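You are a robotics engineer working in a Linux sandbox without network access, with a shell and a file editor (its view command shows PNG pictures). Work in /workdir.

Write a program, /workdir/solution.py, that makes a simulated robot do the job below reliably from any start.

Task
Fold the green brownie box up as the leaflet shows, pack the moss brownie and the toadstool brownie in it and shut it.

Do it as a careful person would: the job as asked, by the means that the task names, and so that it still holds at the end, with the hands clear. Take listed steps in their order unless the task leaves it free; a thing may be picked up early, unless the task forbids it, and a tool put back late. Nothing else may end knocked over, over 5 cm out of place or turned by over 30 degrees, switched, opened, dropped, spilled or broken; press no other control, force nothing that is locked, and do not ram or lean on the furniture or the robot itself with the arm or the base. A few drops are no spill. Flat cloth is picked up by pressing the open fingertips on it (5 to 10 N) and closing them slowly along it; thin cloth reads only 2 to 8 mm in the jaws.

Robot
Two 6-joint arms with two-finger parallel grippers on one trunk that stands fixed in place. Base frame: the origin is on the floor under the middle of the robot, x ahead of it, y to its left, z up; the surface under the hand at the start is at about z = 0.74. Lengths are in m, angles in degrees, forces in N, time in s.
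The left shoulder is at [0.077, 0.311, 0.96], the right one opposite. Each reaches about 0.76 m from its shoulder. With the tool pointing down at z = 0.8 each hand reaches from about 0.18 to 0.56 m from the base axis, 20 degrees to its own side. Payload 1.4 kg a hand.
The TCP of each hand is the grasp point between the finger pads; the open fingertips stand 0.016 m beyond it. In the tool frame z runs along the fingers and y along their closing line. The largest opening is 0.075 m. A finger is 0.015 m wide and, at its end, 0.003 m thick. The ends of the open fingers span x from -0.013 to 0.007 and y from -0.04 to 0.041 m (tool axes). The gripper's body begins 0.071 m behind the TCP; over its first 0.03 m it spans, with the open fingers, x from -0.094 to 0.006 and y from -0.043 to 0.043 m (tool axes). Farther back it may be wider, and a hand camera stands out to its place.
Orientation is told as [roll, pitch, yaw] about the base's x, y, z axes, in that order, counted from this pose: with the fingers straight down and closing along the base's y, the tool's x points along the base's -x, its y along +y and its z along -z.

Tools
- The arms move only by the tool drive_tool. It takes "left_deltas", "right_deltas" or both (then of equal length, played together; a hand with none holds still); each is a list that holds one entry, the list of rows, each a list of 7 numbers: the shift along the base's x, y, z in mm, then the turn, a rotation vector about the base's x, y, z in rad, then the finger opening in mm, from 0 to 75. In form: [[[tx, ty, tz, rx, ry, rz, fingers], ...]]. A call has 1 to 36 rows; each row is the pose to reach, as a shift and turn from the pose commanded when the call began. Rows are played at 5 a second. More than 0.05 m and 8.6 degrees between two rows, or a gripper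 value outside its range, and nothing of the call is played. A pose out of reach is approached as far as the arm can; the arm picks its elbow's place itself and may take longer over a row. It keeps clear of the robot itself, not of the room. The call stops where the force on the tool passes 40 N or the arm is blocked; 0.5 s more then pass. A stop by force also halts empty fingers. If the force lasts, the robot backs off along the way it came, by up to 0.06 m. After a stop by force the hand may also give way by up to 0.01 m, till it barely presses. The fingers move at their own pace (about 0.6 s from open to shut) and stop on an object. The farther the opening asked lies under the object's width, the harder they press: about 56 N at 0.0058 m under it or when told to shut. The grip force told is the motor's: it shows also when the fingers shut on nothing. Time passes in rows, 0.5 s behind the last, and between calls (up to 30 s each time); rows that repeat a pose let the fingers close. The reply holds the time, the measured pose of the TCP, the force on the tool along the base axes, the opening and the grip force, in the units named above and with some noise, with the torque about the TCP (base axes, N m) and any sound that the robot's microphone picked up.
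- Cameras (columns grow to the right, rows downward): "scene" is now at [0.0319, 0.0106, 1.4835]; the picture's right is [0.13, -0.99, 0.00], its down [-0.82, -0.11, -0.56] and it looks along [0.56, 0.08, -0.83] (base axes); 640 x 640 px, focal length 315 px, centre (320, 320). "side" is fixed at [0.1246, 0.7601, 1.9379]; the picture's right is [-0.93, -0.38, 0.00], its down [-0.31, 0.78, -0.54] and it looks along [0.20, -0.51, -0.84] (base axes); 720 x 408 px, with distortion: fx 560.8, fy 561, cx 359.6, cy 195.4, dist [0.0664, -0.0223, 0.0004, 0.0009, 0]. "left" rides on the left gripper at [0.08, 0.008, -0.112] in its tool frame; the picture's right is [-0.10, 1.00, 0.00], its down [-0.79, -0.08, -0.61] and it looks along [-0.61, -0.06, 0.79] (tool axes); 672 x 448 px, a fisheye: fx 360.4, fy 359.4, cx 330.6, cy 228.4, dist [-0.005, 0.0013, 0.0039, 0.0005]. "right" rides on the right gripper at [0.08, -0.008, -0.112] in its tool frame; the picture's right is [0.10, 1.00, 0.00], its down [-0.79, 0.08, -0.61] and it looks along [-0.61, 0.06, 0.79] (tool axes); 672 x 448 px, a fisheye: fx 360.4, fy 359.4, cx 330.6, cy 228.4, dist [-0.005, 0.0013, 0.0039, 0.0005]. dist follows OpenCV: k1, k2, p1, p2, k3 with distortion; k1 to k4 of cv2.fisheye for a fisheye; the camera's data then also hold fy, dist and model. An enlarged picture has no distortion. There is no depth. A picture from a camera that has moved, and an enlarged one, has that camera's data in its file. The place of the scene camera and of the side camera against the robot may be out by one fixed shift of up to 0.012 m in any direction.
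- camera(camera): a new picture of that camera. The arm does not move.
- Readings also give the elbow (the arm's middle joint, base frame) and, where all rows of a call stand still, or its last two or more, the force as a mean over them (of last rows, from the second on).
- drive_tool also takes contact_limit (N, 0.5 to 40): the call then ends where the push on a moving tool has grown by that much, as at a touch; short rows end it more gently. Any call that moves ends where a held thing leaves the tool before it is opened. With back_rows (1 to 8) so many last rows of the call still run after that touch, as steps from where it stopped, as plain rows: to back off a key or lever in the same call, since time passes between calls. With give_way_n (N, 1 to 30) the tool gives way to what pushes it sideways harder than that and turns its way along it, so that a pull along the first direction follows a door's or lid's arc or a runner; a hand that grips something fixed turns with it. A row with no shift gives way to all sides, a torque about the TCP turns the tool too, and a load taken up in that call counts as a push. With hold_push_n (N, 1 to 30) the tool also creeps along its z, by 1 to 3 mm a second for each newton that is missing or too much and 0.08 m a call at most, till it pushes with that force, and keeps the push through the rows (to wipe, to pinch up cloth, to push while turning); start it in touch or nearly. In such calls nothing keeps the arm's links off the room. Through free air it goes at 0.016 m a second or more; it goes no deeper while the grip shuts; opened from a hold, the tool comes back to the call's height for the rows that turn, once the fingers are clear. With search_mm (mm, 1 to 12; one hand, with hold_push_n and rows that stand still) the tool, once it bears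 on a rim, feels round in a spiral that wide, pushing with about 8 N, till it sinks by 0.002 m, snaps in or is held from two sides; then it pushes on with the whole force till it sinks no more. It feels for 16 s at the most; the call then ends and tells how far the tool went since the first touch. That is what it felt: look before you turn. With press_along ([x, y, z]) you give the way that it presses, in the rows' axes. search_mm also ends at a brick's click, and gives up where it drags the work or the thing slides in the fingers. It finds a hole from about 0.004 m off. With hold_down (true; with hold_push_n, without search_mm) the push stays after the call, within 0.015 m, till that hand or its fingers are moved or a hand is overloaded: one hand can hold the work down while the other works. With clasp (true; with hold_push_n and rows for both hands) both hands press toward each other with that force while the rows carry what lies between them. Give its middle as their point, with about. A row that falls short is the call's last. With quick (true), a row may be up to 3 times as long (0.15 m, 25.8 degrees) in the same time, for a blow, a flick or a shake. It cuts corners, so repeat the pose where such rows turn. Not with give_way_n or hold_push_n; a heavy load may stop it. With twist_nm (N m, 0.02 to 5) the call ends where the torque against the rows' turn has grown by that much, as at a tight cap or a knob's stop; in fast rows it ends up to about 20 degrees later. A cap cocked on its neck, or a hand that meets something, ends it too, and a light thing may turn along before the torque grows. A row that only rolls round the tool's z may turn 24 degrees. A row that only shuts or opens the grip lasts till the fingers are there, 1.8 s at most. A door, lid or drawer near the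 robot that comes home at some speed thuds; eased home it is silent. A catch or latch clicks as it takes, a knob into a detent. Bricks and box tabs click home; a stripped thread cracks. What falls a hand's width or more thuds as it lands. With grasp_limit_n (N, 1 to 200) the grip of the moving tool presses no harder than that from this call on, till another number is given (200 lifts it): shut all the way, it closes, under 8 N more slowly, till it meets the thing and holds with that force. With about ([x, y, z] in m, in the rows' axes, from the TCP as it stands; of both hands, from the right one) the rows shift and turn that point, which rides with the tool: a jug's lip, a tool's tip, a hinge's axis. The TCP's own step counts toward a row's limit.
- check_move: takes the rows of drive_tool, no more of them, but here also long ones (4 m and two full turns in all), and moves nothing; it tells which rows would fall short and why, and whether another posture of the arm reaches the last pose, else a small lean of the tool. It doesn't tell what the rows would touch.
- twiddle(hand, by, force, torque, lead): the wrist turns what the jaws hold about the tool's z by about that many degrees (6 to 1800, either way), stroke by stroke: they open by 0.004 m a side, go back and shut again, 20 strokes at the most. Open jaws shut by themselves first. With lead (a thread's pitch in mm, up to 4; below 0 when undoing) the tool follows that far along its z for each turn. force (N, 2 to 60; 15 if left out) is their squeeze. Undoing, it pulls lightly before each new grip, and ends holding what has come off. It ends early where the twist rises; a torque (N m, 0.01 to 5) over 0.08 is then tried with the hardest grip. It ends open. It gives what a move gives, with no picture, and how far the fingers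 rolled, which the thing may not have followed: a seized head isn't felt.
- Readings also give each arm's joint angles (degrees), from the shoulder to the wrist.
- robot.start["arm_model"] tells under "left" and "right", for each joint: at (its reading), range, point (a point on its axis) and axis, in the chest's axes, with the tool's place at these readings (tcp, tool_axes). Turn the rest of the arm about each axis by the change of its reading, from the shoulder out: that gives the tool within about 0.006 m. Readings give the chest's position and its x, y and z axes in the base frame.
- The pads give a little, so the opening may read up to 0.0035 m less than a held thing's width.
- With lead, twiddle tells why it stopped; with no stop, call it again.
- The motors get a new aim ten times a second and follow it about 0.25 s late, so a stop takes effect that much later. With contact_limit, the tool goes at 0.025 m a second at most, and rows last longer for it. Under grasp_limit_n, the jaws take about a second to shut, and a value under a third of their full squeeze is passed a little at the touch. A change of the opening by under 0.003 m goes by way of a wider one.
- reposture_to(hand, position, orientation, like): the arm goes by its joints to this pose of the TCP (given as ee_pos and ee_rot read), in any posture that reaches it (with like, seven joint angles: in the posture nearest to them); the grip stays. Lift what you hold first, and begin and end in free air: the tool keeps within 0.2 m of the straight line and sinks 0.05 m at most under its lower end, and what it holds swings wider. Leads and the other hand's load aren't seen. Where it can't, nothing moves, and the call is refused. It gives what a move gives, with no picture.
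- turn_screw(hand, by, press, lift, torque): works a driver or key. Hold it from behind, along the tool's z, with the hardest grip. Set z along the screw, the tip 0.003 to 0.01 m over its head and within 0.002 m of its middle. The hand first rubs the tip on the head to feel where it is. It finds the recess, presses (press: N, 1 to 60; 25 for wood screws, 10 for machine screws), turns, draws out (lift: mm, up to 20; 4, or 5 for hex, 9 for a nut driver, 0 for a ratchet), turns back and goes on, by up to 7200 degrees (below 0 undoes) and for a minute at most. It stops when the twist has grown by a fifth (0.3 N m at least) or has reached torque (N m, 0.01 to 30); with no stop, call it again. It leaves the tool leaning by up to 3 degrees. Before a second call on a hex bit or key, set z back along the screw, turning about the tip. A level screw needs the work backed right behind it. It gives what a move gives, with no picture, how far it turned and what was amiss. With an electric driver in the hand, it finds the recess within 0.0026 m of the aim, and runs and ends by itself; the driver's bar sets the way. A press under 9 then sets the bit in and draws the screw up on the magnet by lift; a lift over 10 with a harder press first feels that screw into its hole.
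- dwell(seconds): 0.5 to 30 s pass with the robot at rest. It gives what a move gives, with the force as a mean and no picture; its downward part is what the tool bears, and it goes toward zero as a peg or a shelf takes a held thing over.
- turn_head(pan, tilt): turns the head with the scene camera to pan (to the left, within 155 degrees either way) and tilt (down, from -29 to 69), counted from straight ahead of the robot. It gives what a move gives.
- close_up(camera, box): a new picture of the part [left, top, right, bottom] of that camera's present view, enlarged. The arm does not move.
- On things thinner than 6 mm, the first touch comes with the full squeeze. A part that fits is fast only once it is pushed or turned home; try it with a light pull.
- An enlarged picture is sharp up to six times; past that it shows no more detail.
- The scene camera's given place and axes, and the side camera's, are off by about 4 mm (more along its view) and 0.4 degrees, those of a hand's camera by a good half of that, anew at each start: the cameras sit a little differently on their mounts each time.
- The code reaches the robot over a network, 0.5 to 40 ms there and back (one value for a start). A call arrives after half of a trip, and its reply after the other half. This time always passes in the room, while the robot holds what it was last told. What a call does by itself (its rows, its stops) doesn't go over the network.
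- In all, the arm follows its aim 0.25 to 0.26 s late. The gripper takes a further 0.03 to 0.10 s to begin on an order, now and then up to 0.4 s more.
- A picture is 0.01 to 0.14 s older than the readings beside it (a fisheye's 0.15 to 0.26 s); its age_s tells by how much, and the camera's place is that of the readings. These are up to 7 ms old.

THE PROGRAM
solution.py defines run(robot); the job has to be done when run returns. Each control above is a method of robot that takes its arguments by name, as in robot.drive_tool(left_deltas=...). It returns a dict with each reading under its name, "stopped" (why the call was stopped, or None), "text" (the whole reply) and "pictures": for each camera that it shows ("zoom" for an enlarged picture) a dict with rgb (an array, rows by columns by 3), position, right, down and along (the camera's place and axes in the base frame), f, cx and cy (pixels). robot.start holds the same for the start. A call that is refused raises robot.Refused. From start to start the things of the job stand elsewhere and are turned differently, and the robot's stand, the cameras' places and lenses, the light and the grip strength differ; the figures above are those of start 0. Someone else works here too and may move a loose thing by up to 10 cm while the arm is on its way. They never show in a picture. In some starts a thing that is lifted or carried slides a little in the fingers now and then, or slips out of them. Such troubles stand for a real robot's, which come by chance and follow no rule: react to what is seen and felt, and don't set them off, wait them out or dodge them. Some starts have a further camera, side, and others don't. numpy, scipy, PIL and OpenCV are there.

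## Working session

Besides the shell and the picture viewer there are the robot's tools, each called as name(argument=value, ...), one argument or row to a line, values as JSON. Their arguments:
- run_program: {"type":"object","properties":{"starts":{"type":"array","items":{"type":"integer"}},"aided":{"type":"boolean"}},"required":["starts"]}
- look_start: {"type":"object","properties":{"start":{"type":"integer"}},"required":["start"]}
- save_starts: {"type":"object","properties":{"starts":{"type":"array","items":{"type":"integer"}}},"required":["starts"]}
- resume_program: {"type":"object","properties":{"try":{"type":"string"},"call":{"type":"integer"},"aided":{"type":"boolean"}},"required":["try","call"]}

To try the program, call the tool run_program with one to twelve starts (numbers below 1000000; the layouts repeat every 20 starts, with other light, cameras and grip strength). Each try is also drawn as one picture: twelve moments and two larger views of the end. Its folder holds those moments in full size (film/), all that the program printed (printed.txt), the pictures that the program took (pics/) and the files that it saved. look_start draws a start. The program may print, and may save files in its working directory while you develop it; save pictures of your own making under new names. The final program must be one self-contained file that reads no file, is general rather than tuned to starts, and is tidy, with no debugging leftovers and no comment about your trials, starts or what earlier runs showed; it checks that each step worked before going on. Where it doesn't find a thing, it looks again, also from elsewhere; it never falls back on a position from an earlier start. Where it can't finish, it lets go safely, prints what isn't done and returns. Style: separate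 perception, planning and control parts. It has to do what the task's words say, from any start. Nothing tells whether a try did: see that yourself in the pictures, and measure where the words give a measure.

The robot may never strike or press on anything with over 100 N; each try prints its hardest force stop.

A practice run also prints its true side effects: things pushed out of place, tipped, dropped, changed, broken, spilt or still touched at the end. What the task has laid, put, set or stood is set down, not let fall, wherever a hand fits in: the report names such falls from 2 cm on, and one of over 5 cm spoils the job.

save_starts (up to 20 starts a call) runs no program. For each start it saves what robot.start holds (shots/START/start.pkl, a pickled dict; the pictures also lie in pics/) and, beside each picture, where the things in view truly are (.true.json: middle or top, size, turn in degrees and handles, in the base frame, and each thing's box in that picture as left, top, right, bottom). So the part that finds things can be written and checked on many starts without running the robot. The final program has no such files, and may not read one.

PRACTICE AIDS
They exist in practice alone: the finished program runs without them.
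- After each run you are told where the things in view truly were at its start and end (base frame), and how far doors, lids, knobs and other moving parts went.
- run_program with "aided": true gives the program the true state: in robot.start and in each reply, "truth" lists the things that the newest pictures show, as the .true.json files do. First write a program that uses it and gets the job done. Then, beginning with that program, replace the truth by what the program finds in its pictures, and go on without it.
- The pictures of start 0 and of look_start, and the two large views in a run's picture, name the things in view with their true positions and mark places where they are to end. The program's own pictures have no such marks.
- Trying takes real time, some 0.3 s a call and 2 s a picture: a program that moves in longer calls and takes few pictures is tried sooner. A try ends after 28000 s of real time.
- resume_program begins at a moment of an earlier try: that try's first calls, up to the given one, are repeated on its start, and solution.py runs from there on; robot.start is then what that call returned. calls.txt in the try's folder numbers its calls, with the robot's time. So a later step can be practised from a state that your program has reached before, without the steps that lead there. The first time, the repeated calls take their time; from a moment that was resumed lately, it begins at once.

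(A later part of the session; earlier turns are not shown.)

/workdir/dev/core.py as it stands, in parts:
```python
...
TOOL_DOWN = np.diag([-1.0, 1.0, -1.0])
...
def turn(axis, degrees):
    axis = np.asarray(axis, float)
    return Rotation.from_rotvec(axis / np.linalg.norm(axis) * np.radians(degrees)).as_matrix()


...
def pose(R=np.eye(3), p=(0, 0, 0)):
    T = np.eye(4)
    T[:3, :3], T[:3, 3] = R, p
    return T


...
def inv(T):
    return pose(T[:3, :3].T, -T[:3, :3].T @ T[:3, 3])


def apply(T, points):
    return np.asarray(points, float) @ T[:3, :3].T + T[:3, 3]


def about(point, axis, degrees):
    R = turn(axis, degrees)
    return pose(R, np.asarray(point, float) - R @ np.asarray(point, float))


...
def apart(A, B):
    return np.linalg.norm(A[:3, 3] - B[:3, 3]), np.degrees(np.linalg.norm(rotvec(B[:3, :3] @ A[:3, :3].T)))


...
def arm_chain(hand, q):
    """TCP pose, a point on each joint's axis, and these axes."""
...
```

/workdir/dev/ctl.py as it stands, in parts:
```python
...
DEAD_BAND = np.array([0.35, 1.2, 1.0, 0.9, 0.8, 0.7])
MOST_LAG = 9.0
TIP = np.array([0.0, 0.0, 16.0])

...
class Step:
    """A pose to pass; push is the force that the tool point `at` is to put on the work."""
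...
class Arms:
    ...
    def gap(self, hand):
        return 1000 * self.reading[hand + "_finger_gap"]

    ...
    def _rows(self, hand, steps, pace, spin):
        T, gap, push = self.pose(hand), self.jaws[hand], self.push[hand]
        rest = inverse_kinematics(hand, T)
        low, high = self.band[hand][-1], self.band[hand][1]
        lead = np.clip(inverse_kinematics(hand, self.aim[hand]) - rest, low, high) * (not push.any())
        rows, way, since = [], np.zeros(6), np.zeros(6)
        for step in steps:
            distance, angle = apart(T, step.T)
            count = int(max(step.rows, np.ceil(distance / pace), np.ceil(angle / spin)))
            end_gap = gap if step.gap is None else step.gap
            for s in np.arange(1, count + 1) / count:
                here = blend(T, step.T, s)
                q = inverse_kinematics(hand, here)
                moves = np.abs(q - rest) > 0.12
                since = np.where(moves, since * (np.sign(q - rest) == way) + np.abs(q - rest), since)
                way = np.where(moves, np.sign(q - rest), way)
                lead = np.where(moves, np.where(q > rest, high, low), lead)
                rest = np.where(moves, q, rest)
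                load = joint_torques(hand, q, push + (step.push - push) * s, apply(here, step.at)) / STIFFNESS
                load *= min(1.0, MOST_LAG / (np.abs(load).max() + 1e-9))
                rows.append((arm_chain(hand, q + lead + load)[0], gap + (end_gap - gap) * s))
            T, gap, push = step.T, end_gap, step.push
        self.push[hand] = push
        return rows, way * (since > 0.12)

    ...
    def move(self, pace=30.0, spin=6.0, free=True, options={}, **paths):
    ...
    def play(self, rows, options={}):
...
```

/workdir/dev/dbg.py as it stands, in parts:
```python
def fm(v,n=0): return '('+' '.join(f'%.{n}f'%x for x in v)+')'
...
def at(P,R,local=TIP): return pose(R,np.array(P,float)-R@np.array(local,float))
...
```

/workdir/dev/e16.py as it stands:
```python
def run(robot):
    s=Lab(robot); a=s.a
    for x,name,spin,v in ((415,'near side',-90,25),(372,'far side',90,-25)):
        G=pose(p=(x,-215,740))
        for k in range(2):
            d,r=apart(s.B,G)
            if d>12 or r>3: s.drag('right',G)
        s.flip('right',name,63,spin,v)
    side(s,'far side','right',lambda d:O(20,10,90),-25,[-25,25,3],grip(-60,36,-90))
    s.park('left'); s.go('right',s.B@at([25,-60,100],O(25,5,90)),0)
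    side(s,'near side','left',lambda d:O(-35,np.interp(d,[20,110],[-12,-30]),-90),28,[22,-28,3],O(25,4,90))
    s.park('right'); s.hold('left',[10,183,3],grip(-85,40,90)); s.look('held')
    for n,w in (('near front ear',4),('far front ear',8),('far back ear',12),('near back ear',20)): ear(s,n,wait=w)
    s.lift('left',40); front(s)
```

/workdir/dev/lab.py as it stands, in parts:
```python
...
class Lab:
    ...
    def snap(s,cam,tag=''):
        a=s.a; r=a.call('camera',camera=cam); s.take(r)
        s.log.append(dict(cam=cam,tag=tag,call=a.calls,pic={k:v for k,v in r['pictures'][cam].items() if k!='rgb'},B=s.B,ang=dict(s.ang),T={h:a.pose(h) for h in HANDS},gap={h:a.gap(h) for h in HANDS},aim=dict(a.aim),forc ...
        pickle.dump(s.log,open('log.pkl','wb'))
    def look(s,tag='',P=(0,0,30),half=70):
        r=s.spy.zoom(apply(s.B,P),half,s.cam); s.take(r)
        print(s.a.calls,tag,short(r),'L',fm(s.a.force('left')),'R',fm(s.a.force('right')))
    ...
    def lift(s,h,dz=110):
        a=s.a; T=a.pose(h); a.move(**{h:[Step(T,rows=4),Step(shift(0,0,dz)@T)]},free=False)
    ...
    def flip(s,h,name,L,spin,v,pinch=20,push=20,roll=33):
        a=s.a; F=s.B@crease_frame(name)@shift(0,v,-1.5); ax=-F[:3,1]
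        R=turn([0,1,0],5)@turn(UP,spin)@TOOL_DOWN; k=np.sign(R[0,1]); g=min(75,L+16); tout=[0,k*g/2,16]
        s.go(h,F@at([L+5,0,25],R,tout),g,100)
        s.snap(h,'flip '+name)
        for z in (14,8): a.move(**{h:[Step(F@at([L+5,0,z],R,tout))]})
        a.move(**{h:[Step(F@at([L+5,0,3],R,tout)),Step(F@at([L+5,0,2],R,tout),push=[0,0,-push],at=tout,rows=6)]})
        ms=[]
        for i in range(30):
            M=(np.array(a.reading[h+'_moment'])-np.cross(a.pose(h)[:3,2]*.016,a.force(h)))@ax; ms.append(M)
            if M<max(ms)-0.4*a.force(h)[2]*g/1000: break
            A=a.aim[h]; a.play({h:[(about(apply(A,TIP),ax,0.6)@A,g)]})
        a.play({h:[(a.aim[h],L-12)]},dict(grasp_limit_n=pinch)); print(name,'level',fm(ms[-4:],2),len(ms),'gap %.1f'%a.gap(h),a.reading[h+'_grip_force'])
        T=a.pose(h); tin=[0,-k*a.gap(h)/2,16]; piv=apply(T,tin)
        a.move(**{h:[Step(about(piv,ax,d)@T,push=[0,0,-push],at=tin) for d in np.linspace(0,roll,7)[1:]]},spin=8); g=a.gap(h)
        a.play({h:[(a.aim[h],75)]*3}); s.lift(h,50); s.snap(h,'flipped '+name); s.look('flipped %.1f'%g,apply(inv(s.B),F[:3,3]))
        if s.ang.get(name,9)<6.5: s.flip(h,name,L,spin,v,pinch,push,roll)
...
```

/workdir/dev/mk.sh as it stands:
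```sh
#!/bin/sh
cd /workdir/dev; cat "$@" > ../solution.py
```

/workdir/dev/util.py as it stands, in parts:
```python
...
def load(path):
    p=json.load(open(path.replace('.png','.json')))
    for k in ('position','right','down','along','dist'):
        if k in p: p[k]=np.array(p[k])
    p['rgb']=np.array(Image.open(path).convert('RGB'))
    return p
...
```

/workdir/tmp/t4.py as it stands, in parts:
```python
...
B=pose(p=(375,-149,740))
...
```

run_program(
  starts=[19],
  aided=true,
)

```text
start 19: the program ran to its end; ended at 104 s after 83 calls; force stops 0; side effects: none; picture: runs/037_start19/film.png
truly, at the start (base frame, m): green brownie box middle [0.345, -0.189, 0.741], turned -170.0 degrees; moss brownie middle [0.554, 0.114, 0.758], turned 107.0 degrees; green brownie box inside top [0.345, -0.191, 0.743], turned -170.0 degrees; toadstool brownie middle [0.44, 0.079, 0.758], turned 107.0 degrees; cottage door middle [0.408, 0.372, 0.775], turned -90.0 degrees; forked fir half middle [0.458, 0.362, 0.788], turned -90.0 degrees; pointed fir half middle [0.508, 0.362, 0.792], turned -90.0 degrees; wafer ridge roll middle [0.298, 0.32, 0.76], turned 0.0 degrees; green brownie box back wall middle [0.364, -0.291, 0.741], turned to -0.0 degrees (shut 90.0, open 0.0); green brownie box right side middle [0.244, -0.208, 0.741], turned to -0.0 degrees (shut 90.0, open 0.0); green brownie box right back ear middle [0.261, -0.304, 0.741], turned to 0.0 degrees (shut 90.0, open 0.0); marble wafer board middle [0.298, 0.32, 0.748], turned -90.0 degrees; cottage fence middle [0.408, 0.275, 0.771], turned -90.0 degrees; green brownie box left side middle [0.446, -0.17, 0.741], turned to -0.0 degrees (shut 90.0, open 0.0); green brownie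 box front wall middle [0.326, -0.087, 0.741], turned to -0.0 degrees (shut 90.0, open 0.0); fir drying rack middle [0.458, 0.31, 0.749], turned -90.0 degrees
truly, at the end (base frame, m): green brownie box middle [0.35, -0.201, 0.742], turned -170.0 degrees; moss brownie middle [0.554, 0.114, 0.758], turned 107.0 degrees; green brownie box inside top [0.351, -0.202, 0.743], turned -170.0 degrees; toadstool brownie middle [0.44, 0.079, 0.758], turned 107.0 degrees; green brownie box back wall middle [0.368, -0.302, 0.741], turned to 0.0 degrees (shut 90.0, open 0.0); green brownie box left back ear middle [0.469, -0.279, 0.742], turned to 0.1 degrees (shut 90.0, open 0.0); green brownie box left side middle [0.452, -0.183, 0.742], turned to 0.1 degrees (shut 90.0, open 0.0); green brownie box right back ear middle [0.266, -0.315, 0.742], turned to 0.1 degrees (shut 90.0, open 0.0); wafer ridge roll middle [0.298, 0.32, 0.76], turned 0.0 degrees; green brownie box right side middle [0.249, -0.219, 0.742], turned to 0.0 degrees (shut 90.0, open 0.0); green brownie box lid middle [0.386, -0.399, 0.742], turned to -0.0 degrees (shut 90.0, open 0.0); green brownie box left lid wing middle [0.475, -0.386, 0.742], turned to 0.0 degrees (shut 90.0, open 0.0); marble wafer board middle [0.298, 0.32, 0.748], turned -90.0 degrees; green brownie box front wall middle [0.332, -0.099, 0.742], turned to 0.1 degrees (shut 90.0, open 0.0); green brownie box left front ear middle [0.435, -0.087, 0.742], turned to 0.0 degrees (shut 90.0, open 0.0); cottage fence middle [0.408, 0.275, 0.771], turned -90.0 degrees
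truly, parts that move: green brownie box back wall turns from 90 (shut) to 0 (open) degrees: -0 at the start, -0 to 0.1 on the way, 0 at the end; green brownie box right side turns from 90 (shut) to 0 (open) degrees: -0 at the start, -0 to -0 on the way, 0 at the end; green brownie box right back ear turns from 90 (shut) to 0 (open) degrees: 0 at the start, 0 to 0.1 on the way, 0.1 at the end; green brownie box left side turns from 90 (shut) to 0 (open) degrees: -0 at the start, -0 to 0.1 on the way, 0.1 at the end; green brownie box front wall turns from 90 (shut) to 0 (open) degrees: -0 at the start, -0.1 to 0.1 on the way, 0.1 at the end; green brownie box right lid wing turns from 90 (shut) to 0 (open) degrees: 0 at the start, 0 to 0 on the way, 0 at the end; green brownie box lid turns from 90 (shut) to 0 (open) degrees: -0 at the start, -0.1 to -0 on the way, -0 at the end; green brownie box lid flap turns from 90 (shut) to 0 (open) degrees: -0 at the start, -0 to -0 on the way, -0 at the end
   f20 F(-3 8 25) lag(0.1 8.6 3.2 10.3 -5.2 3.3) cart(152 23) tip(-1 3 -6) 
   -> 22 stopped in row 2 (left hand): the arm was blocked; the commanded pose is now the measured one
   f18 F(-6 8 24) lag(-0.2 7.7 4.4 8.5 -4.3 3.0) cart(148 21) tip(4 2 -6) 
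   -> 20 stopped in row 2 (left hand): the arm was blocked; the commanded pose is now the measured one
   f22 F(-4 6 27) lag(-0.5 11.7 -0.3 3.5 2.0 0.1) cart(118 15) tip(-5 7 -5) 
   -> 24 stopped in row 1 (left hand): the arm was blocked (hand on something outside); the commanded pose is now the measured one
   f30 F(-8 5 35) lag(-0.6 9.3 4.0 6.3 20.0 -4.4) cart(148 27) tip(-5 6 -11) 
   -> 32 stopped in row 1 (left hand): the arm was blocked; the commanded pose is now the measured one
   f32 F(0 1 29) lag(-0.0 7.0 3.5 -3.5 -1.5 0.0) cart(60 7) tip(-6 -3 -5)
   f32 F(-1 0 32) lag(-0.1 7.5 3.9 -1.2 -6.3 0.5) cart(76 12) tip(-7 -2 -6)
```

```bash
cd /workdir/dev; python3 - <<'EOF'
s=open('ctl.py').read()
s=s.replace("MOST_LAG = 9.0\n","MOST_LAG, MOST_OFFSET = 9.0, 105.0\n")
s=s.replace("""                load *= min(1.0, MOST_LAG / (np.abs(load).max() + 1e-9))
""","""                offset = apart(here, arm_chain(hand, q + load)[0])[0]
                load /= max(1.0, abs(load[1]) / MOST_LAG, offset / MOST_OFFSET)
""")
open('ctl.py','w').write(s)
s=open('lab.py').read()
s=s.replace("""        a.move(**{h:[Step(about(piv,ax,d)@T,push=[0,0,-push],at=tin) for d in np.linspace(0,roll,7)[1:]]},spin=8); g=a.gap(h)
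""","""        try: a.move(**{h:[Step(about(piv,ax,d)@T,push=[0,0,-min(push,17)],at=tin) for d in np.linspace(0,roll,9)[1:]]},spin=8)
        except Blocked as e: print('roll',str(e)[:60])
        g=a.gap(h)
""")
open('lab.py','w').write(s)
EOF
./mk.sh core.py box.py ctl.py dbg.py lab.py e16.py
```

```text
(no output)
```

run_program(
  starts=[19,13],
  aided=true,
)

```text
start 19: the program crashed; ended at 216 s after 128 calls; force stops 0; side effects: bake box inner is still touched; picture: runs/038_start19/film.png
truly, at the start (base frame, m): green brownie box middle [0.345, -0.189, 0.741], turned -170.0 degrees; moss brownie middle [0.554, 0.114, 0.758], turned 107.0 degrees; green brownie box inside top [0.345, -0.191, 0.743], turned -170.0 degrees; toadstool brownie middle [0.44, 0.079, 0.758], turned 107.0 degrees; cottage door middle [0.408, 0.372, 0.775], turned -90.0 degrees; forked fir half middle [0.458, 0.362, 0.788], turned -90.0 degrees; pointed fir half middle [0.508, 0.362, 0.792], turned -90.0 degrees; wafer ridge roll middle [0.298, 0.32, 0.76], turned 0.0 degrees; green brownie box back wall middle [0.364, -0.291, 0.741], turned to -0.0 degrees (shut 90.0, open 0.0); green brownie box right side middle [0.244, -0.208, 0.741], turned to -0.0 degrees (shut 90.0, open 0.0); green brownie box right back ear middle [0.261, -0.304, 0.741], turned to 0.0 degrees (shut 90.0, open 0.0); marble wafer board middle [0.298, 0.32, 0.748], turned -90.0 degrees; cottage fence middle [0.408, 0.275, 0.771], turned -90.0 degrees; green brownie box left side middle [0.446, -0.17, 0.741], turned to -0.0 degrees (shut 90.0, open 0.0); green brownie box front wall middle [0.326, -0.087, 0.741], turned to -0.0 degrees (shut 90.0, open 0.0); fir drying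 rack middle [0.458, 0.31, 0.749], turned -90.0 degrees
truly, at the end (base frame, m): green brownie box middle [0.385, -0.225, 0.742], turned -180.0 degrees; moss brownie middle [0.554, 0.114, 0.758], turned 107.0 degrees; green brownie box inside top [0.385, -0.226, 0.743], turned -180.0 degrees; toadstool brownie middle [0.44, 0.079, 0.758], turned 107.0 degrees; green brownie box inner wall middle [0.384, -0.052, 0.741], turned to 0.1 degrees (shut 90.0, open 0.0); green brownie box wall top middle [0.385, -0.086, 0.741], turned to -0.0 degrees (shut 90.0, open 0.0); green brownie box front wall middle [0.385, -0.121, 0.741], turned to -0.0 degrees (shut 90.0, open 0.0); green brownie box right front ear middle [0.282, -0.127, 0.745], turned to -0.0 degrees (shut 90.0, open 0.0); green brownie box left front ear middle [0.46, -0.127, 0.773], turned to -0.8 degrees (shut 90.0, open 0.0); green brownie box right side middle [0.282, -0.225, 0.746], turned to 7.3 degrees (shut 90.0, open 0.0); marble brownie board middle [0.497, 0.096, 0.744], turned 107.0 degrees; green brownie box left side middle [0.46, -0.224, 0.773], turned to 83.3 degrees (shut 90.0, open 0.0); green brownie box right back ear middle [0.283, -0.323, 0.746], turned to 0.3 degrees (shut 90.0, open 0.0); green brownie box back wall middle [0.386, -0.328, 0.742], turned to 0.0 degrees (shut 90.0, open 0.0); green brownie box left back ear middle [0.461, -0.322, 0.773], turned to -0.8 degrees (shut 90.0, open 0.0); forked fir half middle [0.458, 0.258, 0.788], turned -90.0 degrees
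truly, parts that move: green brownie box back wall turns from 90 (shut) to 0 (open) degrees: -0 at the start, -0 to 0.2 on the way, 0 at the end; green brownie box right side turns from 90 (shut) to 0 (open) degrees: -0 at the start, -0 to 34.1 on the way, 7.3 at the end; green brownie box right back ear turns from 90 (shut) to 0 (open) degrees: 0 at the start, 0 to 0.3 on the way, 0.3 at the end; green brownie box left side turns from 90 (shut) to 0 (open) degrees: -0 at the start, -0 to 140 on the way, 83.3 at the end; green brownie box front wall turns from 90 (shut) to 0 (open) degrees: -0 at the start, -0 to 0.3 on the way, -0 at the end; green brownie box left back ear turns from 90 (shut) to 0 (open) degrees: 0 at the start, -10.6 to 0.4 on the way, -0.8 at the end; green brownie box right front ear turns from 90 (shut) to 0 (open) degrees: -0 at the start, -0 to -0 on the way, -0 at the end; green brownie box lid turns from 90 (shut) to 0 (open) degrees: -0 at the start, -0.2 to -0 on the way, -0 at the end
 R (-1 0 -3)
17 dragged(9 0 -1)(2 2 0) box(407 -213 741)y1t0 L (0 -0 0) R (-1 0 -2)
near side level (0.40 0.43 0.39 -0.39) 12 gap 65.8 15.7
39 flipped 58.8 box(406 -213 741)y1t0 rs=9 L (0 1 0) R (-1 -1 -1)
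47 dragged(-18 -1 -1)(-2 1 -0) box(382 -217 741)y1t0 rs=10 L (-1 -0 -1) R (0 -1 -3)
far side level (0.99 1.01 1.01 0.02) 4 gap 69.6 16.0
61 flipped 52.8 box(384 -216 741)y1t0 ls=2 rs=10 L (0 -0 -0) R (-1 -0 -2)
far side level (1.12 0.80 0.66 -0.67) 5 gap 71.1 15.9
76 flipped 54.2 box(380 -216 742)y1t0 ls=7 rs=10 L (0 -0 0) R (-0 -0 -2)
82 held box(385 -222 741)y1t0 ls=7 rs=10 L (-4 5 16) R (-1 -0 2)
87 top box(385 -223 741)y1t0 ls=135 rs=10 lbe=-2 lfe=-2 L (-4 5 16) R (7 -2 4)
93 waited 182 box(385 -223 741)y1t0 ls=140 rs=10 lbe=-11 lfe=-11 L (-5 6 15) R (1 -2 19)
97 back box(385 -224 741)y0t0 rs=10 ls=83 lbe=-1 lfe=-1 L (-2 2 13) R (-0 0 -3)
106 held box(385 -224 741)y0t0 rs=10 ls=83 lbe=-1 lfe=-1 L (0 -1 2) R (-5 1 26)
111 top box(385 -224 741)y0t0 ls=83 lbe=-1 rs=10 lfe=-1 L (-4 6 4) R (-4 -0 25)
117 waited 386 box(385 -224 741)y0t0 ls=83 rs=10 lbe=-1 lfe=-1 L (2 -5 -4) R (-3 0 25)
120 back box(385 -224 741)y0t0 ls=83 lbe=-1 rs=7 lfe=-1 L (0 0 -4) R (-2 -1 26)
127 held box(385 -225 742)y0t0 lfe=-1 ls=83 rs=7 L (-3 4 24) R (6 -1 1)
Traceback (most recent call last):
  File "solution.py", line 463, in run
    for n,w in (('near front ear',4),('far front ear',8),('far back ear',12),('near back ear',20)): ear(s,n,wait=w)
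                                                                                                    ~~~^^^^^^^^^^^^
  File "solution.py", line 414, in ear
    s.go(h,out@E(d0,-15),44,110); s.snap(h,'above '+name)
    ~~~~^^^^^^^^^^^^^^^^^^^^^^^^
  File "solution.py", line 349, in go
    s.a.travel(z,**{h:(T,gap)})
    ~~~~~~~~~~^^^^^^^^^^^^^^^^^
  File "solution.py", line 267, in travel
    return self.move(pace=46, spin=8.2, **routes)
           ~~~~~~~~~^^^^^^^^^^^^^^^^^^^^^^^^^^^^^
  File "solution.py", line 241, in move
    reply = self.play({h: rows for h, (rows, _) in planned.items()}, options)
  File "solution.py", line 286, in play
    raise Blocked(cut)
<run_path>.Blocked: right hand out of reach, approached as far as the arm can: row 26 (row 26: the arm would meet the robot's body; short by 0.016 m and 5.0 degrees)

start 13: the program ran to its end; ended at 407 s after 247 calls; force stops 0; side effects: bake box inner is still touched; picture: runs/038_start13/film.png
truly, at the start (base frame, m): green brownie box middle [0.447, -0.144, 0.741], turned 179.0 degrees; moss brownie middle [0.452, 0.139, 0.758], turned -88.0 degrees; green brownie box inside top [0.447, -0.145, 0.743], turned 179.0 degrees; toadstool brownie middle [0.572, 0.142, 0.758], turned -88.0 degrees; green brownie box right side middle [0.344, -0.141, 0.741], turned to -0.0 degrees (shut 90.0, open 0.0); green brownie box right back ear middle [0.342, -0.239, 0.741], turned to 0.0 degrees (shut 90.0, open 0.0); green brownie box back wall middle [0.445, -0.247, 0.741], turned to -0.0 degrees (shut 90.0, open 0.0); cottage door middle [0.458, 0.422, 0.775], turned -90.0 degrees; wafer ridge roll middle [0.348, 0.37, 0.76], turned 0.0 degrees; green brownie box right front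 ear middle [0.347, -0.043, 0.741], turned to -0.0 degrees (shut 90.0, open 0.0); marble wafer board middle [0.348, 0.37, 0.748], turned -90.0 degrees; green brownie box right lid wing middle [0.352, -0.346, 0.741], turned to 0.0 degrees (shut 90.0, open 0.0); forked fir half middle [0.508, 0.412, 0.788], turned -90.0 degrees; green brownie box front wall middle [0.45, -0.04, 0.741], turned to -0.0 degrees (shut 90.0, open 0.0); green brownie box lid middle [0.442, -0.345, 0.741], turned to -0.0 degrees (shut 90.0, open 0.0); green brownie box left side middle [0.55, -0.146, 0.741], turned to -0.0 degrees (shut 90.0, open 0.0)
truly, at the end (base frame, m): green brownie box middle [0.389, -0.219, 0.741], turned 176.0 degrees; moss brownie middle [0.452, 0.139, 0.758], turned -88.0 degrees; green brownie box inside top [0.389, -0.22, 0.743], turned 176.0 degrees; toadstool brownie middle [0.572, 0.142, 0.758], turned -88.0 degrees; green brownie box inner wall middle [0.392, -0.169, 0.778], turned to 60.7 degrees (shut 90.0, open 0.0); green brownie box front wall middle [0.394, -0.146, 0.773], turned to 88.6 degrees (shut 90.0, open 0.0); green brownie box wall top middle [0.394, -0.149, 0.805], turned to 89.4 degrees (shut 90.0, open 0.0); green brownie box left front ear middle [0.436, -0.153, 0.773], turned to 89.5 degrees (shut 90.0, open 0.0); green brownie box right front ear middle [0.352, -0.148, 0.773], turned to 89.5 degrees (shut 90.0, open 0.0); green brownie box left side middle [0.461, -0.223, 0.773], turned to 89.7 degrees (shut 90.0, open 0.0); green brownie box right back ear middle [0.343, -0.284, 0.773], turned to 89.8 degrees (shut 90.0, open 0.0); green brownie box right side middle [0.318, -0.214, 0.773], turned to 90.3 degrees (shut 90.0, open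 0.0); green brownie box left back ear middle [0.427, -0.29, 0.773], turned to 88.8 degrees (shut 90.0, open 0.0); green brownie box back wall middle [0.382, -0.322, 0.741], turned to 0.0 degrees (shut 90.0, open 0.0); green brownie box right lid wing middle [0.285, -0.417, 0.742], turned to 0.2 degrees (shut 90.0, open 0.0); green brownie box lid middle [0.376, -0.419, 0.741], turned to -0.0 degrees (shut 90.0, open 0.0)
truly, parts that move: green brownie box right side turns from 90 (shut) to 0 (open) degrees: -0 at the start, -0 to 160.4 on the way, 90.3 at the end; green brownie box right back ear turns from 90 (shut) to 0 (open) degrees: 0 at the start, -75.8 to 150.6 on the way, 89.8 at the end; green brownie box back wall turns from 90 (shut) to 0 (open) degrees: -0 at the start, -1.4 to 8.8 on the way, 0 at the end; green brownie box right front ear turns from 90 (shut) to 0 (open) degrees: -0 at the start, -75.8 to 149.1 on the way, 89.5 at the end; green brownie box right lid wing turns from 90 (shut) to 0 (open) degrees: 0 at the start, 0 to 0.2 on the way, 0.2 at the end; green brownie box front wall turns from 90 (shut) to 0 (open) degrees: -0 at the start, -3.2 to 89.9 on the way, 88.6 at the end; green brownie box lid turns from 90 (shut) to 0 (open) degrees: -0 at the start, -0.3 to 0.7 on the way, -0 at the end; green brownie box left side turns from 90 (shut) to 0 (open) degrees: -0 at the start, -0 to 147 on the way, 89.7 at the end
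(-4 6 17) R (-1 -0 17)
133 back box(383 -222 741)y-1t0 rs=10 ls=88 lbe=-13 lfe=-13 L (-4 5 19) R (-0 0 -4)
142 held box(383 -222 741)y-1t0 rs=10 ls=88 lbe=-13 lfe=-13 L (0 -0 2) R (0 -1 23)
147 top box(385 -222 741)y-1t0 rs=146 ls=88 rfe=-23 lbe=-13 rbe=-23 lfe=-13 L (-11 14 14) R (-0 -0 22)
153 waited 166 box(386 -223 741)y-1t0 rfe=-76 rs=160 ls=88 lbe=-13 rbe=-76 lfe=-13 L (-10 10 14) R (-0 -2 23)
156 back box(386 -223 741)y-1t0 ls=88 lbe=-13 rs=96 rfe=-43 rbe=-43 lfe=-13 L (1 2 -4) R (-0 -1 24)
163 held box(386 -226 742)y-1t0 lfe=-13 rfe=-43 rbe=-43 ls=88 rs=96 L (-3 2 22) R (4 -1 1)
171 near front ear gap 2.4 box(386 -226 744)y-1t2 rfe=149 rs=85 fw=2 lfe=-13 rbe=-43 ls=88 bw=-1 lbe=-13 L (-4 4 22) R (5 0 -1)
176 off 4 box(386 -226 742)y-1t0 rfe=86 rs=87 lfe=-13 ls=87 rbe=-43 lbe=-13 L (-4 4 22) R (-0 -2 -2)
184 far front ear gap 2.4 box(388 -226 743)y-1t1 lfe=148 ls=86 rfe=86 rs=87 lbe=-13 bw=-1 rbe=-43 L (-3 2 22) R (-6 -2 0)
189 off 8 box(388 -226 742)y-1t0 lfe=88 ls=88 rfe=86 rs=87 lbe=-13 rbe=-43 L (-2 3 22) R (0 -0 -2)
197 far back ear gap 2.4 box(388 -227 743)y-1t1 lbe=149 ls=87 fw=1 lfe=88 bw=-1 rs=87 rfe=86 rbe=-43 L (-3 4 22) R (8 -1 -0)
202 off 12 box(388 -227 742)y-1t0 lbe=89 ls=89 lfe=88 rfe=86 rs=87 rbe=-43 L (-2 2 22) R (0 -1 -3)
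210 near back ear gap 2.4 box(386 -227 742)y-2t0 rbe=151 rs=86 rfe=86 lbe=89 ls=88 lfe=88 L (-4 4 22) R (5 4 -1)
215 off 20 box(386 -227 742)y-2t0 rbe=90 lbe=89 rs=88 lfe=88 rfe=86 ls=88 L (-4 2 23) R (-0 0 -2)
226 down box(390 -225 742)y-2t0 rs=89 rbe=90 iw=4 wt=4 rfe=86 fw=8 lbe=89 ls=88 lfe=88 L (-5 4 3) R (2 -2 12)
229 up box(393 -228 741)y-4t0 iw=6 rs=89 rbe=90 wt=7 fw=89 rfe=90 lfe=90 lbe=89 ls=88 L (-7 8 2) R (1 -1 9)
232 rolled box(393 -228 742)y-4t0 fw=90 iw=61 wt=94 lfe=90 rs=90 rbe=90 rfe=90 ls=90 lbe=89 L (-7 10 4) R (1 0 9)
234 upright gap 22.4 (14 57 32) [] box(393 -228 743)y-4t1 iw=67 fw=89 wt=95 lfe=90 rs=90 rbe=90 rfe=90 ls=90 lbe=89 L (-5 8 1) R (0 -0 11)
238 let go gap 22.4 (9 65 31) [] box(389 -220 742)y-4t0 iw=67 fw=89 wt=95 lfe=90 rfe=90 ls=90 rbe=90 rs=90 lbe=89 L (-5 8 2) R (-0 1 -4)
240 shut gap 21.6 (9 65 31) [] box(389 -220 742)y-4t0 iw=69 fw=89 wt=93 lfe=90 rfe=90 ls=90 rs=90 rbe=90 lbe=89 L (4 -3 1) R (-1 1 -3)
243 pressed gap 21.6 (7 65 27) [] box(389 -220 741)y-4t0 iw=70 fw=89 wt=93 lfe=90 rfe=90 ls=90 rs=90 rbe=90 lbe=89 L (2 -2 17) R (-1 -0 -4)
246 eased gap 39.6 (11 65 31) [] box(389 -219 741)y-4t0 iw=61 fw=89 wt=89 lfe=90 rfe=90 ls=90 rbe=90 rs=90 lbe=89 L (-0 -1 0) R (-1 0 -3)
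```

```bash
cd /workdir; ls runs/038_start19/pics/*.png | xargs -n1 basename | tr '\n' ' '; echo; cat dev/mont.py; grep -n "" runs/038_start13/printed.txt | head -24
```

```text
000_left.png 000_right.png 000_scene.png 000_side.png 009_side.png 010_zoom.png 020_zoom.png 023_right.png 046_right.png 047_zoom.png 057_zoom.png 060_right.png 074_right.png 075_zoom.png 077_right.png 092_right.png 093_zoom.png 100_zoom.png 101_right.png 106_zoom.png 107_right.png 109_right.png 113_zoom.png 116_right.png 117_zoom.png 128_zoom.png 129_left.png 134_zoom.png 135_left.png 137_left.png 141_zoom.png 143_left.png 144_zoom.png 152_zoom.png 
import sys,glob,numpy as np
from PIL import Image, ImageDraw
# mont.py run pattern cols size [first last]
run,pat,cols,size=sys.argv[1],sys.argv[2],int(sys.argv[3]),int(sys.argv[4])
d=sorted(glob.glob(f'runs/{run}*'))[-1] if run!='last' else sorted(glob.glob('runs/*'))[-1]
fs=sorted(sum([glob.glob(f'{d}/pics/*{p}*.png') for p in pat.split(',')],[]))
if len(sys.argv)>5: fs=[f for f in fs if int(sys.argv[5])<=int(f.split('/')[-1].split('_')[0])<=int(sys.argv[6])]
ims=[]
for f in fs:
    I=Image.open(f).convert('RGB'); a=np.array(I).astype(float); a=255*np.clip(a/np.percentile(a,99),0,1)**0.8
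    I=Image.fromarray(a.astype(np.uint8)); I=I.resize((size,size*I.height//I.width),Image.LANCZOS)
    ImageDraw.Draw(I).text((3,3),f.split('/')[-1][:-4],fill='red'); ims.append(I)
h=max(i.height for i in ims)
M=Image.new('RGB',(cols*size,h*((len(ims)+cols-1)//cols)))
for k,I in enumerate(ims): M.paste(I,(k%cols*size,k//cols*h))
M.save('tmp/m.png'); print(d,len(ims))
1:9 dragged(-6 1 1)(-3 2 0) box(425 -197 742)y-2t0 L (-0 -0 0) R (0 1 -2)
2:16 dragged(-4 -3 1) box(420 -206 741)y-2t0 L (-1 -1 0) R (-1 1 -2)
3:near side level (0.67 0.57 0.56 0.22) 7 gap 67.2 16.2
4:33 flipped 57.6 box(419 -206 741)y-2t0 rs=8 L (-0 -1 1) R (-0 0 -2)
5:41 dragged(-17 -1 -0)(1 1 0) box(381 -214 741)y-1t0 rs=9 L (-1 0 -1) R (-1 0 -3)
6:far side level (0.90 0.92 0.84 0.13) 8 gap 70.0 17.6
7:59 flipped 50.0 box(382 -214 741)y-1t0 rs=9 L (1 -0 1) R (-0 -1 -2)
8:far side level (0.87 0.88 0.85 -0.48) 8 gap 68.0 16.4
9:77 flipped 50.4 box(381 -213 741)y-1t0 rs=9 L (-0 0 0) R (-1 -1 -2)
10:far side level (0.87 0.90 0.41 -0.89) 9 gap 70.4 18.8
11:96 flipped 50.4 box(377 -213 741)y-1t0 rs=9 L (0 -0 0) R (-0 0 -2)
12:far side level (0.85 0.86 0.84 0.03) 7 gap 67.6 17.7
13:113 flipped 59.6 box(377 -213 741)y-1t0 ls=11 rs=10 L (-0 0 -0) R (-0 -0 -3)
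14:119 held box(382 -220 741)y-1t0 ls=11 rs=10 L (-5 7 18) R (0 1 3)
15:124 top box(383 -221 741)y-1t0 ls=137 lbe=-5 rs=10 lfe=-5 L (-4 7 20) R (5 -2 7)
16:130 waited 180 box(383 -221 741)y-1t0 ls=147 lbe=-28 rs=10 lfe=-28 L (-4 6 17) R (-1 -0 17)
17:133 back box(383 -222 741)y-1t0 rs=10 ls=88 lbe=-13 lfe=-13 L (-4 5 19) R (-0 0 -4)
18:142 held box(383 -222 741)y-1t0 rs=10 ls=88 lbe=-13 lfe=-13 L (0 -0 2) R (0 -1 23)
19:147 top box(385 -222 741)y-1t0 rs=146 ls=88 rfe=-23 lbe=-13 rbe=-23 lfe=-13 L (-11 14 14) R (-0 -0 22)
20:153 waited 166 box(386 -223 741)y-1t0 rfe=-76 rs=160 ls=88 lbe=-13 rbe=-76 lfe=-13 L (-10 10 14) R (-0 -2 23)
21:156 back box(386 -223 741)y-1t0 ls=88 lbe=-13 rs=96 rfe=-43 rbe=-43 lfe=-13 L (1 2 -4) R (-0 -1 24)
22:163 held box(386 -226 742)y-1t0 lfe=-13 rfe=-43 rbe=-43 ls=88 rs=96 L (-3 2 22) R (4 -1 1)
23:171 near front ear gap 2.4 box(386 -226 744)y-1t2 rfe=149 rs=85 fw=2 lfe=-13 rbe=-43 ls=88 bw=-1 lbe=-13 L (-4 4 22) R (5 0 -1)
24:176 off 4 box(386 -226 742)y-1t0 rfe=86 rs=87 lfe=-13 ls=87 rbe=-43 lbe=-13 L (-4 4 22) R (-0 -2 -2)
```

```bash
cd /workdir; python3 dev/mont.py 038_start19 left,right,zoom 4 400 57 144
```

```text
runs/038_start19 23
```

View /workdir/tmp/m.png

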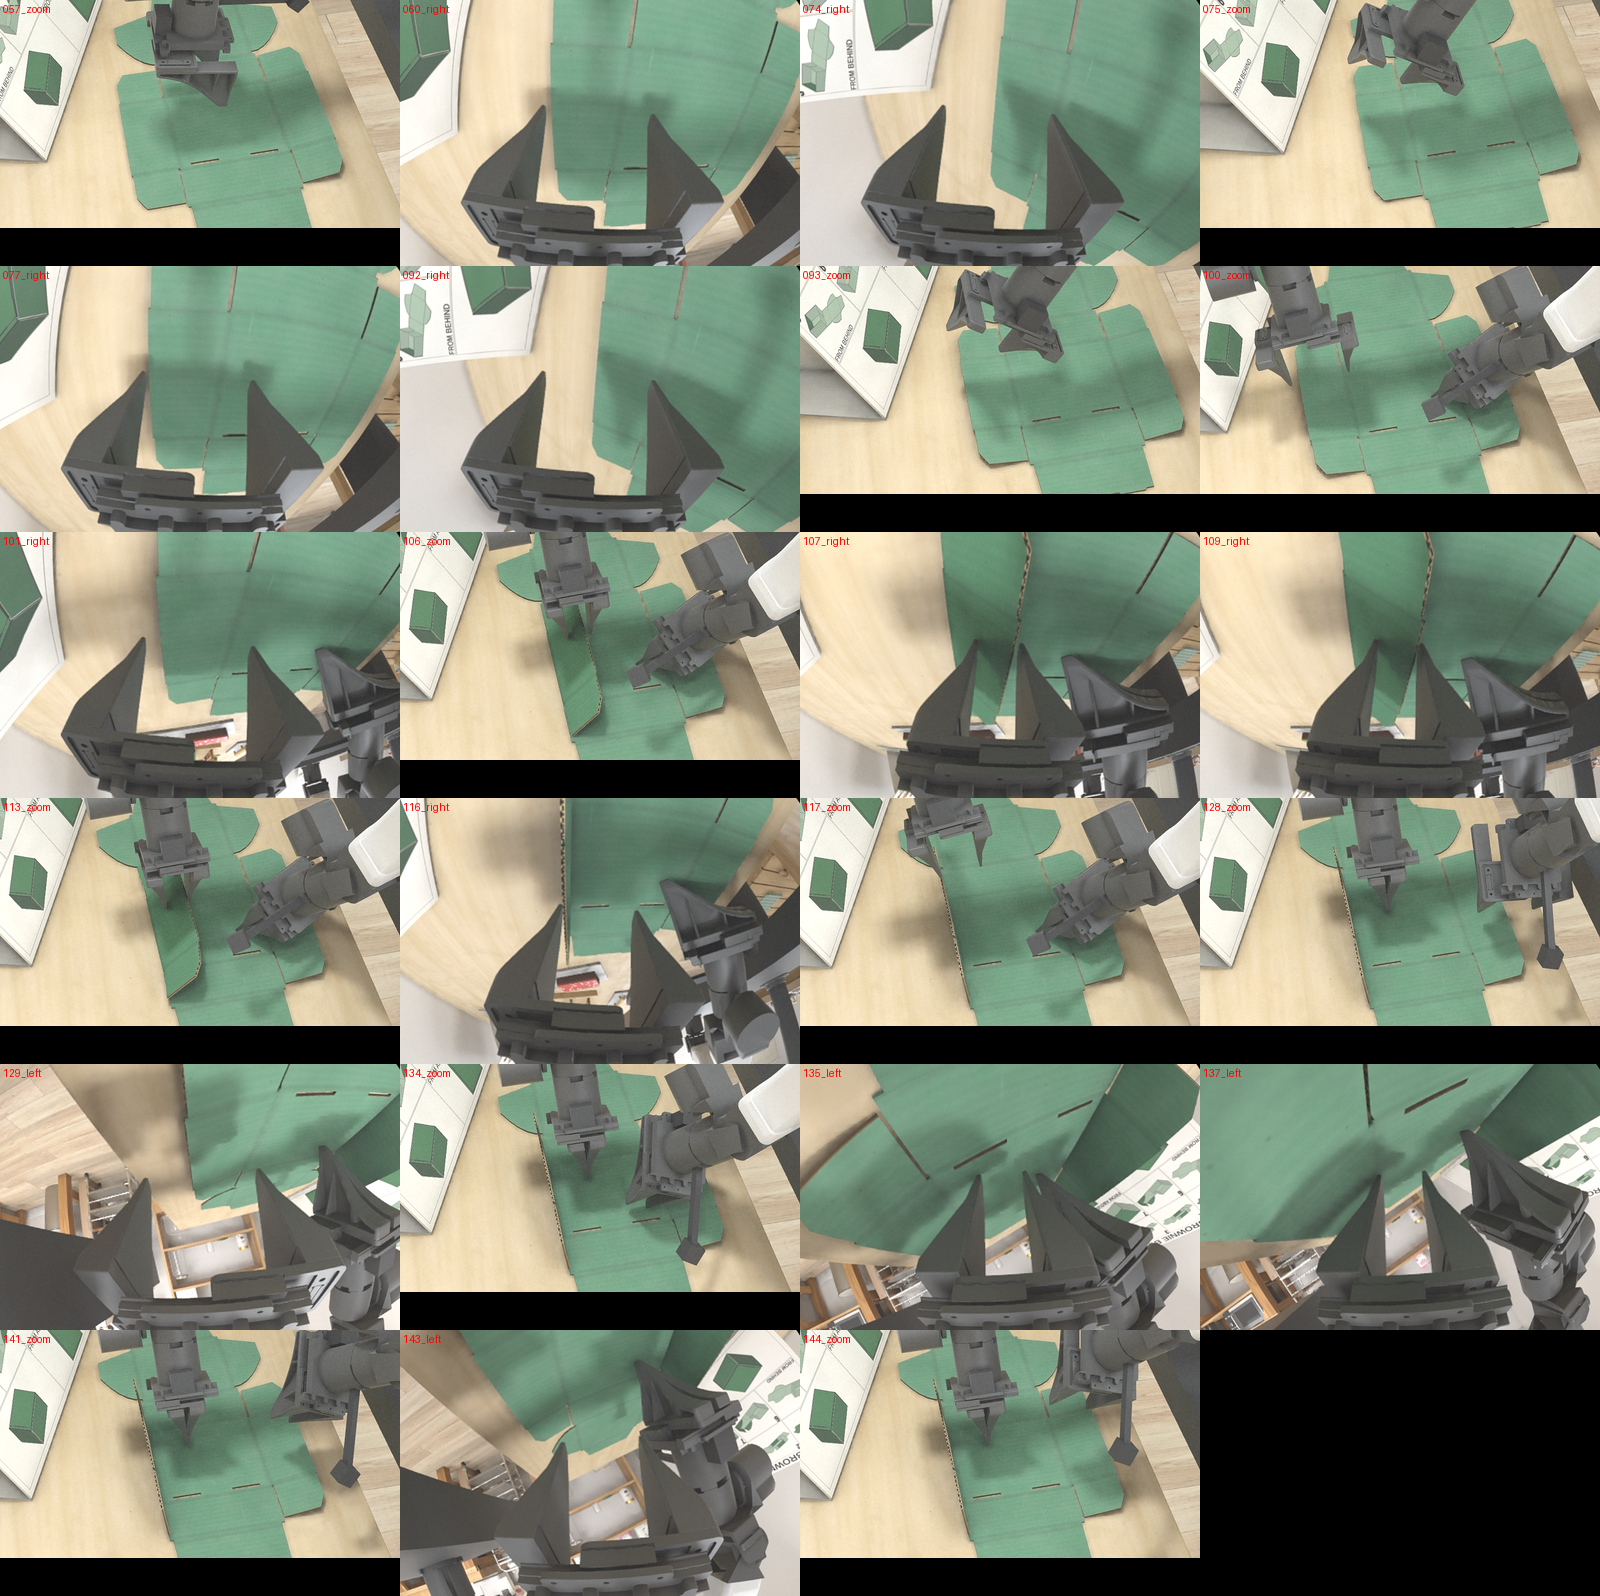

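```bash
cd /workdir/dev; cat > e18.py <<'EOF'
def run(robot):
    s=Lab(robot); a=s.a; B=s.B.copy()
    def rep(t,r): s.look(t+' gap %.1f grip %.0f %s %s'%(a.gap('left'),a.reading['left_grip_force'],fm(apply(inv(B)@a.pose('left'),TIP)),[l for l in r['text'].split('\n') if 'click' in l or 'sound' in l or 'heard' in l]))
    for f in (12,25,200):
        r=a.play({'left':[(a.aim['left'],0)]*3},dict(grasp_limit_n=f)); rep('shut %d'%f,r); s.snap('left','shut')
        if a.gap('left')<11: break
    print(r['text'][-700:]); print([k for k in r])
    r=a.play({'left':[(a.aim['left'],40)]*3}); rep('eased',r); s.snap('left','eased')
    s.lift('left',60); s.look('lifted'); s.snap('left','lifted')
EOF
./mk.sh core.py box.py ctl.py dbg.py lab.py e18.py
```

```text
(no output)
```

resume_program(
  try="038_start13",
  call=247,
  aided=true,
)

```text
start 13: the program ran to its end; ended at 416 s after 17 calls; force stops 0; side effects: none; picture: runs/039_start13/film.png
truly, at the start (base frame, m): green brownie box middle [0.447, -0.144, 0.741], turned 179.0 degrees; moss brownie middle [0.452, 0.139, 0.758], turned -88.0 degrees; green brownie box inside top [0.447, -0.145, 0.743], turned 179.0 degrees; toadstool brownie middle [0.572, 0.142, 0.758], turned -88.0 degrees; green brownie box right side middle [0.344, -0.141, 0.741], turned to -0.0 degrees (shut 90.0, open 0.0); green brownie box right back ear middle [0.342, -0.239, 0.741], turned to 0.0 degrees (shut 90.0, open 0.0); green brownie box back wall middle [0.445, -0.247, 0.741], turned to -0.0 degrees (shut 90.0, open 0.0); cottage door middle [0.458, 0.422, 0.775], turned -90.0 degrees; wafer ridge roll middle [0.348, 0.37, 0.76], turned 0.0 degrees; green brownie box right front ear middle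 [0.347, -0.043, 0.741], turned to -0.0 degrees (shut 90.0, open 0.0); marble wafer board middle [0.348, 0.37, 0.748], turned -90.0 degrees; green brownie box right lid wing middle [0.352, -0.346, 0.741], turned to 0.0 degrees (shut 90.0, open 0.0); forked fir half middle [0.508, 0.412, 0.788], turned -90.0 degrees; green brownie box front wall middle [0.45, -0.04, 0.741], turned to -0.0 degrees (shut 90.0, open 0.0); green brownie box lid middle [0.442, -0.345, 0.741], turned to -0.0 degrees (shut 90.0, open 0.0); green brownie box left side middle [0.55, -0.146, 0.741], turned to -0.0 degrees (shut 90.0, open 0.0)
truly, at the end (base frame, m): green brownie box middle [0.389, -0.224, 0.741], turned 176.0 degrees; moss brownie middle [0.452, 0.139, 0.758], turned -88.0 degrees; green brownie box inside top [0.389, -0.226, 0.743], turned 176.0 degrees; toadstool brownie middle [0.572, 0.142, 0.758], turned -88.0 degrees; green brownie box wall top middle [0.395, -0.156, 0.806], turned to 71.0 degrees (shut 90.0, open 0.0); green brownie box inner wall middle [0.394, -0.162, 0.776], turned to 103.6 degrees (shut 90.0, open 0.0); green brownie box front wall middle [0.395, -0.153, 0.773], turned to 89.5 degrees (shut 90.0, open 0.0); green brownie box left front ear middle [0.437, -0.159, 0.773], turned to 89.6 degrees (shut 90.0, open 0.0); green brownie box right front ear middle [0.353, -0.153, 0.773], turned to 89.6 degrees (shut 90.0, open 0.0); green brownie box right side middle [0.318, -0.219, 0.773], turned to 90.3 degrees (shut 90.0, open 0.0); green brownie box right back ear middle [0.342, -0.289, 0.773], turned to 89.4 degrees (shut 90.0, open 0.0); green brownie box left side middle [0.461, -0.23, 0.773], turned to 89.6 degrees (shut 90.0, open 0.0); green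 brownie box left back ear middle [0.426, -0.296, 0.773], turned to 88.3 degrees (shut 90.0, open 0.0); green brownie box back wall middle [0.381, -0.327, 0.742], turned to 0.0 degrees (shut 90.0, open 0.0); green brownie box right lid wing middle [0.283, -0.421, 0.742], turned to 0.5 degrees (shut 90.0, open 0.0); green brownie box lid middle [0.374, -0.425, 0.742], turned to -0.1 degrees (shut 90.0, open 0.0)
truly, parts that move: green brownie box right side turns from 90 (shut) to 0 (open) degrees: -0 at the start, -0 to 160.4 on the way, 90.3 at the end; green brownie box right back ear turns from 90 (shut) to 0 (open) degrees: 0 at the start, -75.8 to 150.6 on the way, 89.4 at the end; green brownie box back wall turns from 90 (shut) to 0 (open) degrees: -0 at the start, -1.4 to 8.8 on the way, 0 at the end; green brownie box right front ear turns from 90 (shut) to 0 (open) degrees: -0 at the start, -75.8 to 149.1 on the way, 89.6 at the end; green brownie box right lid wing turns from 90 (shut) to 0 (open) degrees: 0 at the start, 0 to 0.5 on the way, 0.5 at the end; green brownie box front wall turns from 90 (shut) to 0 (open) degrees: -0 at the start, -3.2 to 89.9 on the way, 89.5 at the end; green brownie box lid turns from 90 (shut) to 0 (open) degrees: -0 at the start, -0.3 to 0.9 on the way, -0.1 at the end; green brownie box left side turns from 90 (shut) to 0 (open) degrees: -0 at the start, -0 to 147 on the way, 89.6 at the end
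2 resume box(389 -219 741)y-4t0 iw=61 fw=89 wt=89 lfe=90 rfe=90 ls=90 rbe=90 rs=90 lbe=89 L (0 -2 0) R (-1 2 -3)
4 shut 12 gap 20.8 grip 8 (17 55 36) [] box(389 -221 751)y-5t3 iw=80 fw=89 wt=86 lfe=90 rfe=90 rs=90 ls=90 rbe=90 lbe=88 l=1 L (2 -4 1) R (-1 0 -2)
7 shut 25 gap 16.8 grip 24 (17 55 36) [] box(389 -222 748)y-5t5 fw=89 iw=94 wt=77 lfe=90 rfe=90 rs=90 ls=90 rbe=90 lbe=88 bw=5 L (2 -2 1) R (-1 0 -3)
10 shut 200 gap 12.8 grip 50 (17 55 36) [] box(389 -224 749)y-4t4 fw=90 iw=103 wt=71 lfe=90 rfe=90 rs=90 ls=90 rbe=89 lbe=88 bw=2 L (2 -2 -1) R (-1 -1 -3)
ft_moment: [-0.01, 0.01, 0.02]
left_finger_gap: 0.0128
left_grip_force: 49.6
left_joint angles: [55.7, 78.0, 0.0, 22.4, 62.0, 108.8, 50.3]
left_elbow: [0.2168, 0.0701, 1.0149]
right_ee_pos: [0.3161, -0.2554, 0.8604]
right_ee_rot: [1.0, -30.2, 85.5]
right_contact_force: [-1.1, -0.6, -2.8]
right_mean force: [-1.1, 0.18, -3.1]
right_moment: [-0.1, -0.03, 0.0]
right_finger_gap: 0.024
right_grip_force: 0.2
right_joint angles: [-0.2, 3.1, 0.0, 130.0, 45.6, 59.8, -85.6]
right_elbow: [0.0941, -0.3, 1.2239]
left joints allow a turn about the tool's z of: [0.0, -60.0]
chest position: [-0.0001, -0.0001, 0.9601]
chest axes: [[1.0, 0.0, 0.0], [0.0, 1.0, 0.0], [0.0, 0.0, 1.0]]
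head pan, tilt: [-3.4, 45.9]
['stopped', 'text', 'clock', 'left_ee_pos', 'left_ee_rot', 'left_contact_force', 'left_mean force', 'left_moment', 'left_finger_gap', 'left_grip_force', 'left_joint angles', 'left_elbow', 'right_ee_pos', 'right_ee_rot', 'right_contact_force', 'right_mean force', 'right_moment', 'right_finger_gap', 'right_grip_force', 'right_joint angles', 'right_elbow', "left joints allow a turn about the tool's z of", 'chest position', 'chest axes', 'head pan, tilt', 'truth', 'pictures']
13 eased gap 39.6 grip 0 (17 55 36) [] box(389 -224 741)y-4t0 iw=104 fw=90 wt=71 lfe=90 rfe=90 ls=90 rs=90 rbe=89 lbe=88 L (1 -3 1) R (-1 0 -4)
16 lifted box(389 -224 741)y-4t0 wt=71 iw=104 fw=90 lfe=90 rfe=90 rs=90 rbe=89 ls=90 lbe=88 L (0 -1 -3) R (-1 1 -4)
```

```bash
cd /workdir/dev; cat > e18.py <<'EOF'
def run(robot):
    s=Lab(robot); a=s.a; B=s.B.copy()
    def rep(t,r): s.look(t+' gap %.1f grip %.0f %s %s'%(a.gap('left'),a.reading['left_grip_force'],fm(apply(inv(B)@a.pose('left'),TIP)),[l for l in r['text'].split('\n') if 'click' in l or 'sound' in l or 'heard' in l]))
    def W(z,g,y=60): return Step(B@at([10,y,z],turn([0,1,0],-25)@TOOL_DOWN),g,rows=4)
    r=a.move(left=[W(32,60,55),W(12,60,55)],free=False); rep('low',r); s.snap('left','low')
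    r=a.move(left=[W(12,36,62)],free=False); rep('low',r)
    for f in (25,200):
        r=a.play({'left':[(a.aim['left'],0)]*3},dict(grasp_limit_n=f)); rep('shut %d'%f,r); s.snap('left','shut')
    r=a.play({'left':[(a.aim['left'],40)]*3}); rep('eased',r); s.snap('left','eased')
    s.lift('left',70); s.look('lifted'); s.snap('left','lifted')
EOF
./mk.sh core.py box.py ctl.py dbg.py lab.py e18.py
```

```text
(no output)
```

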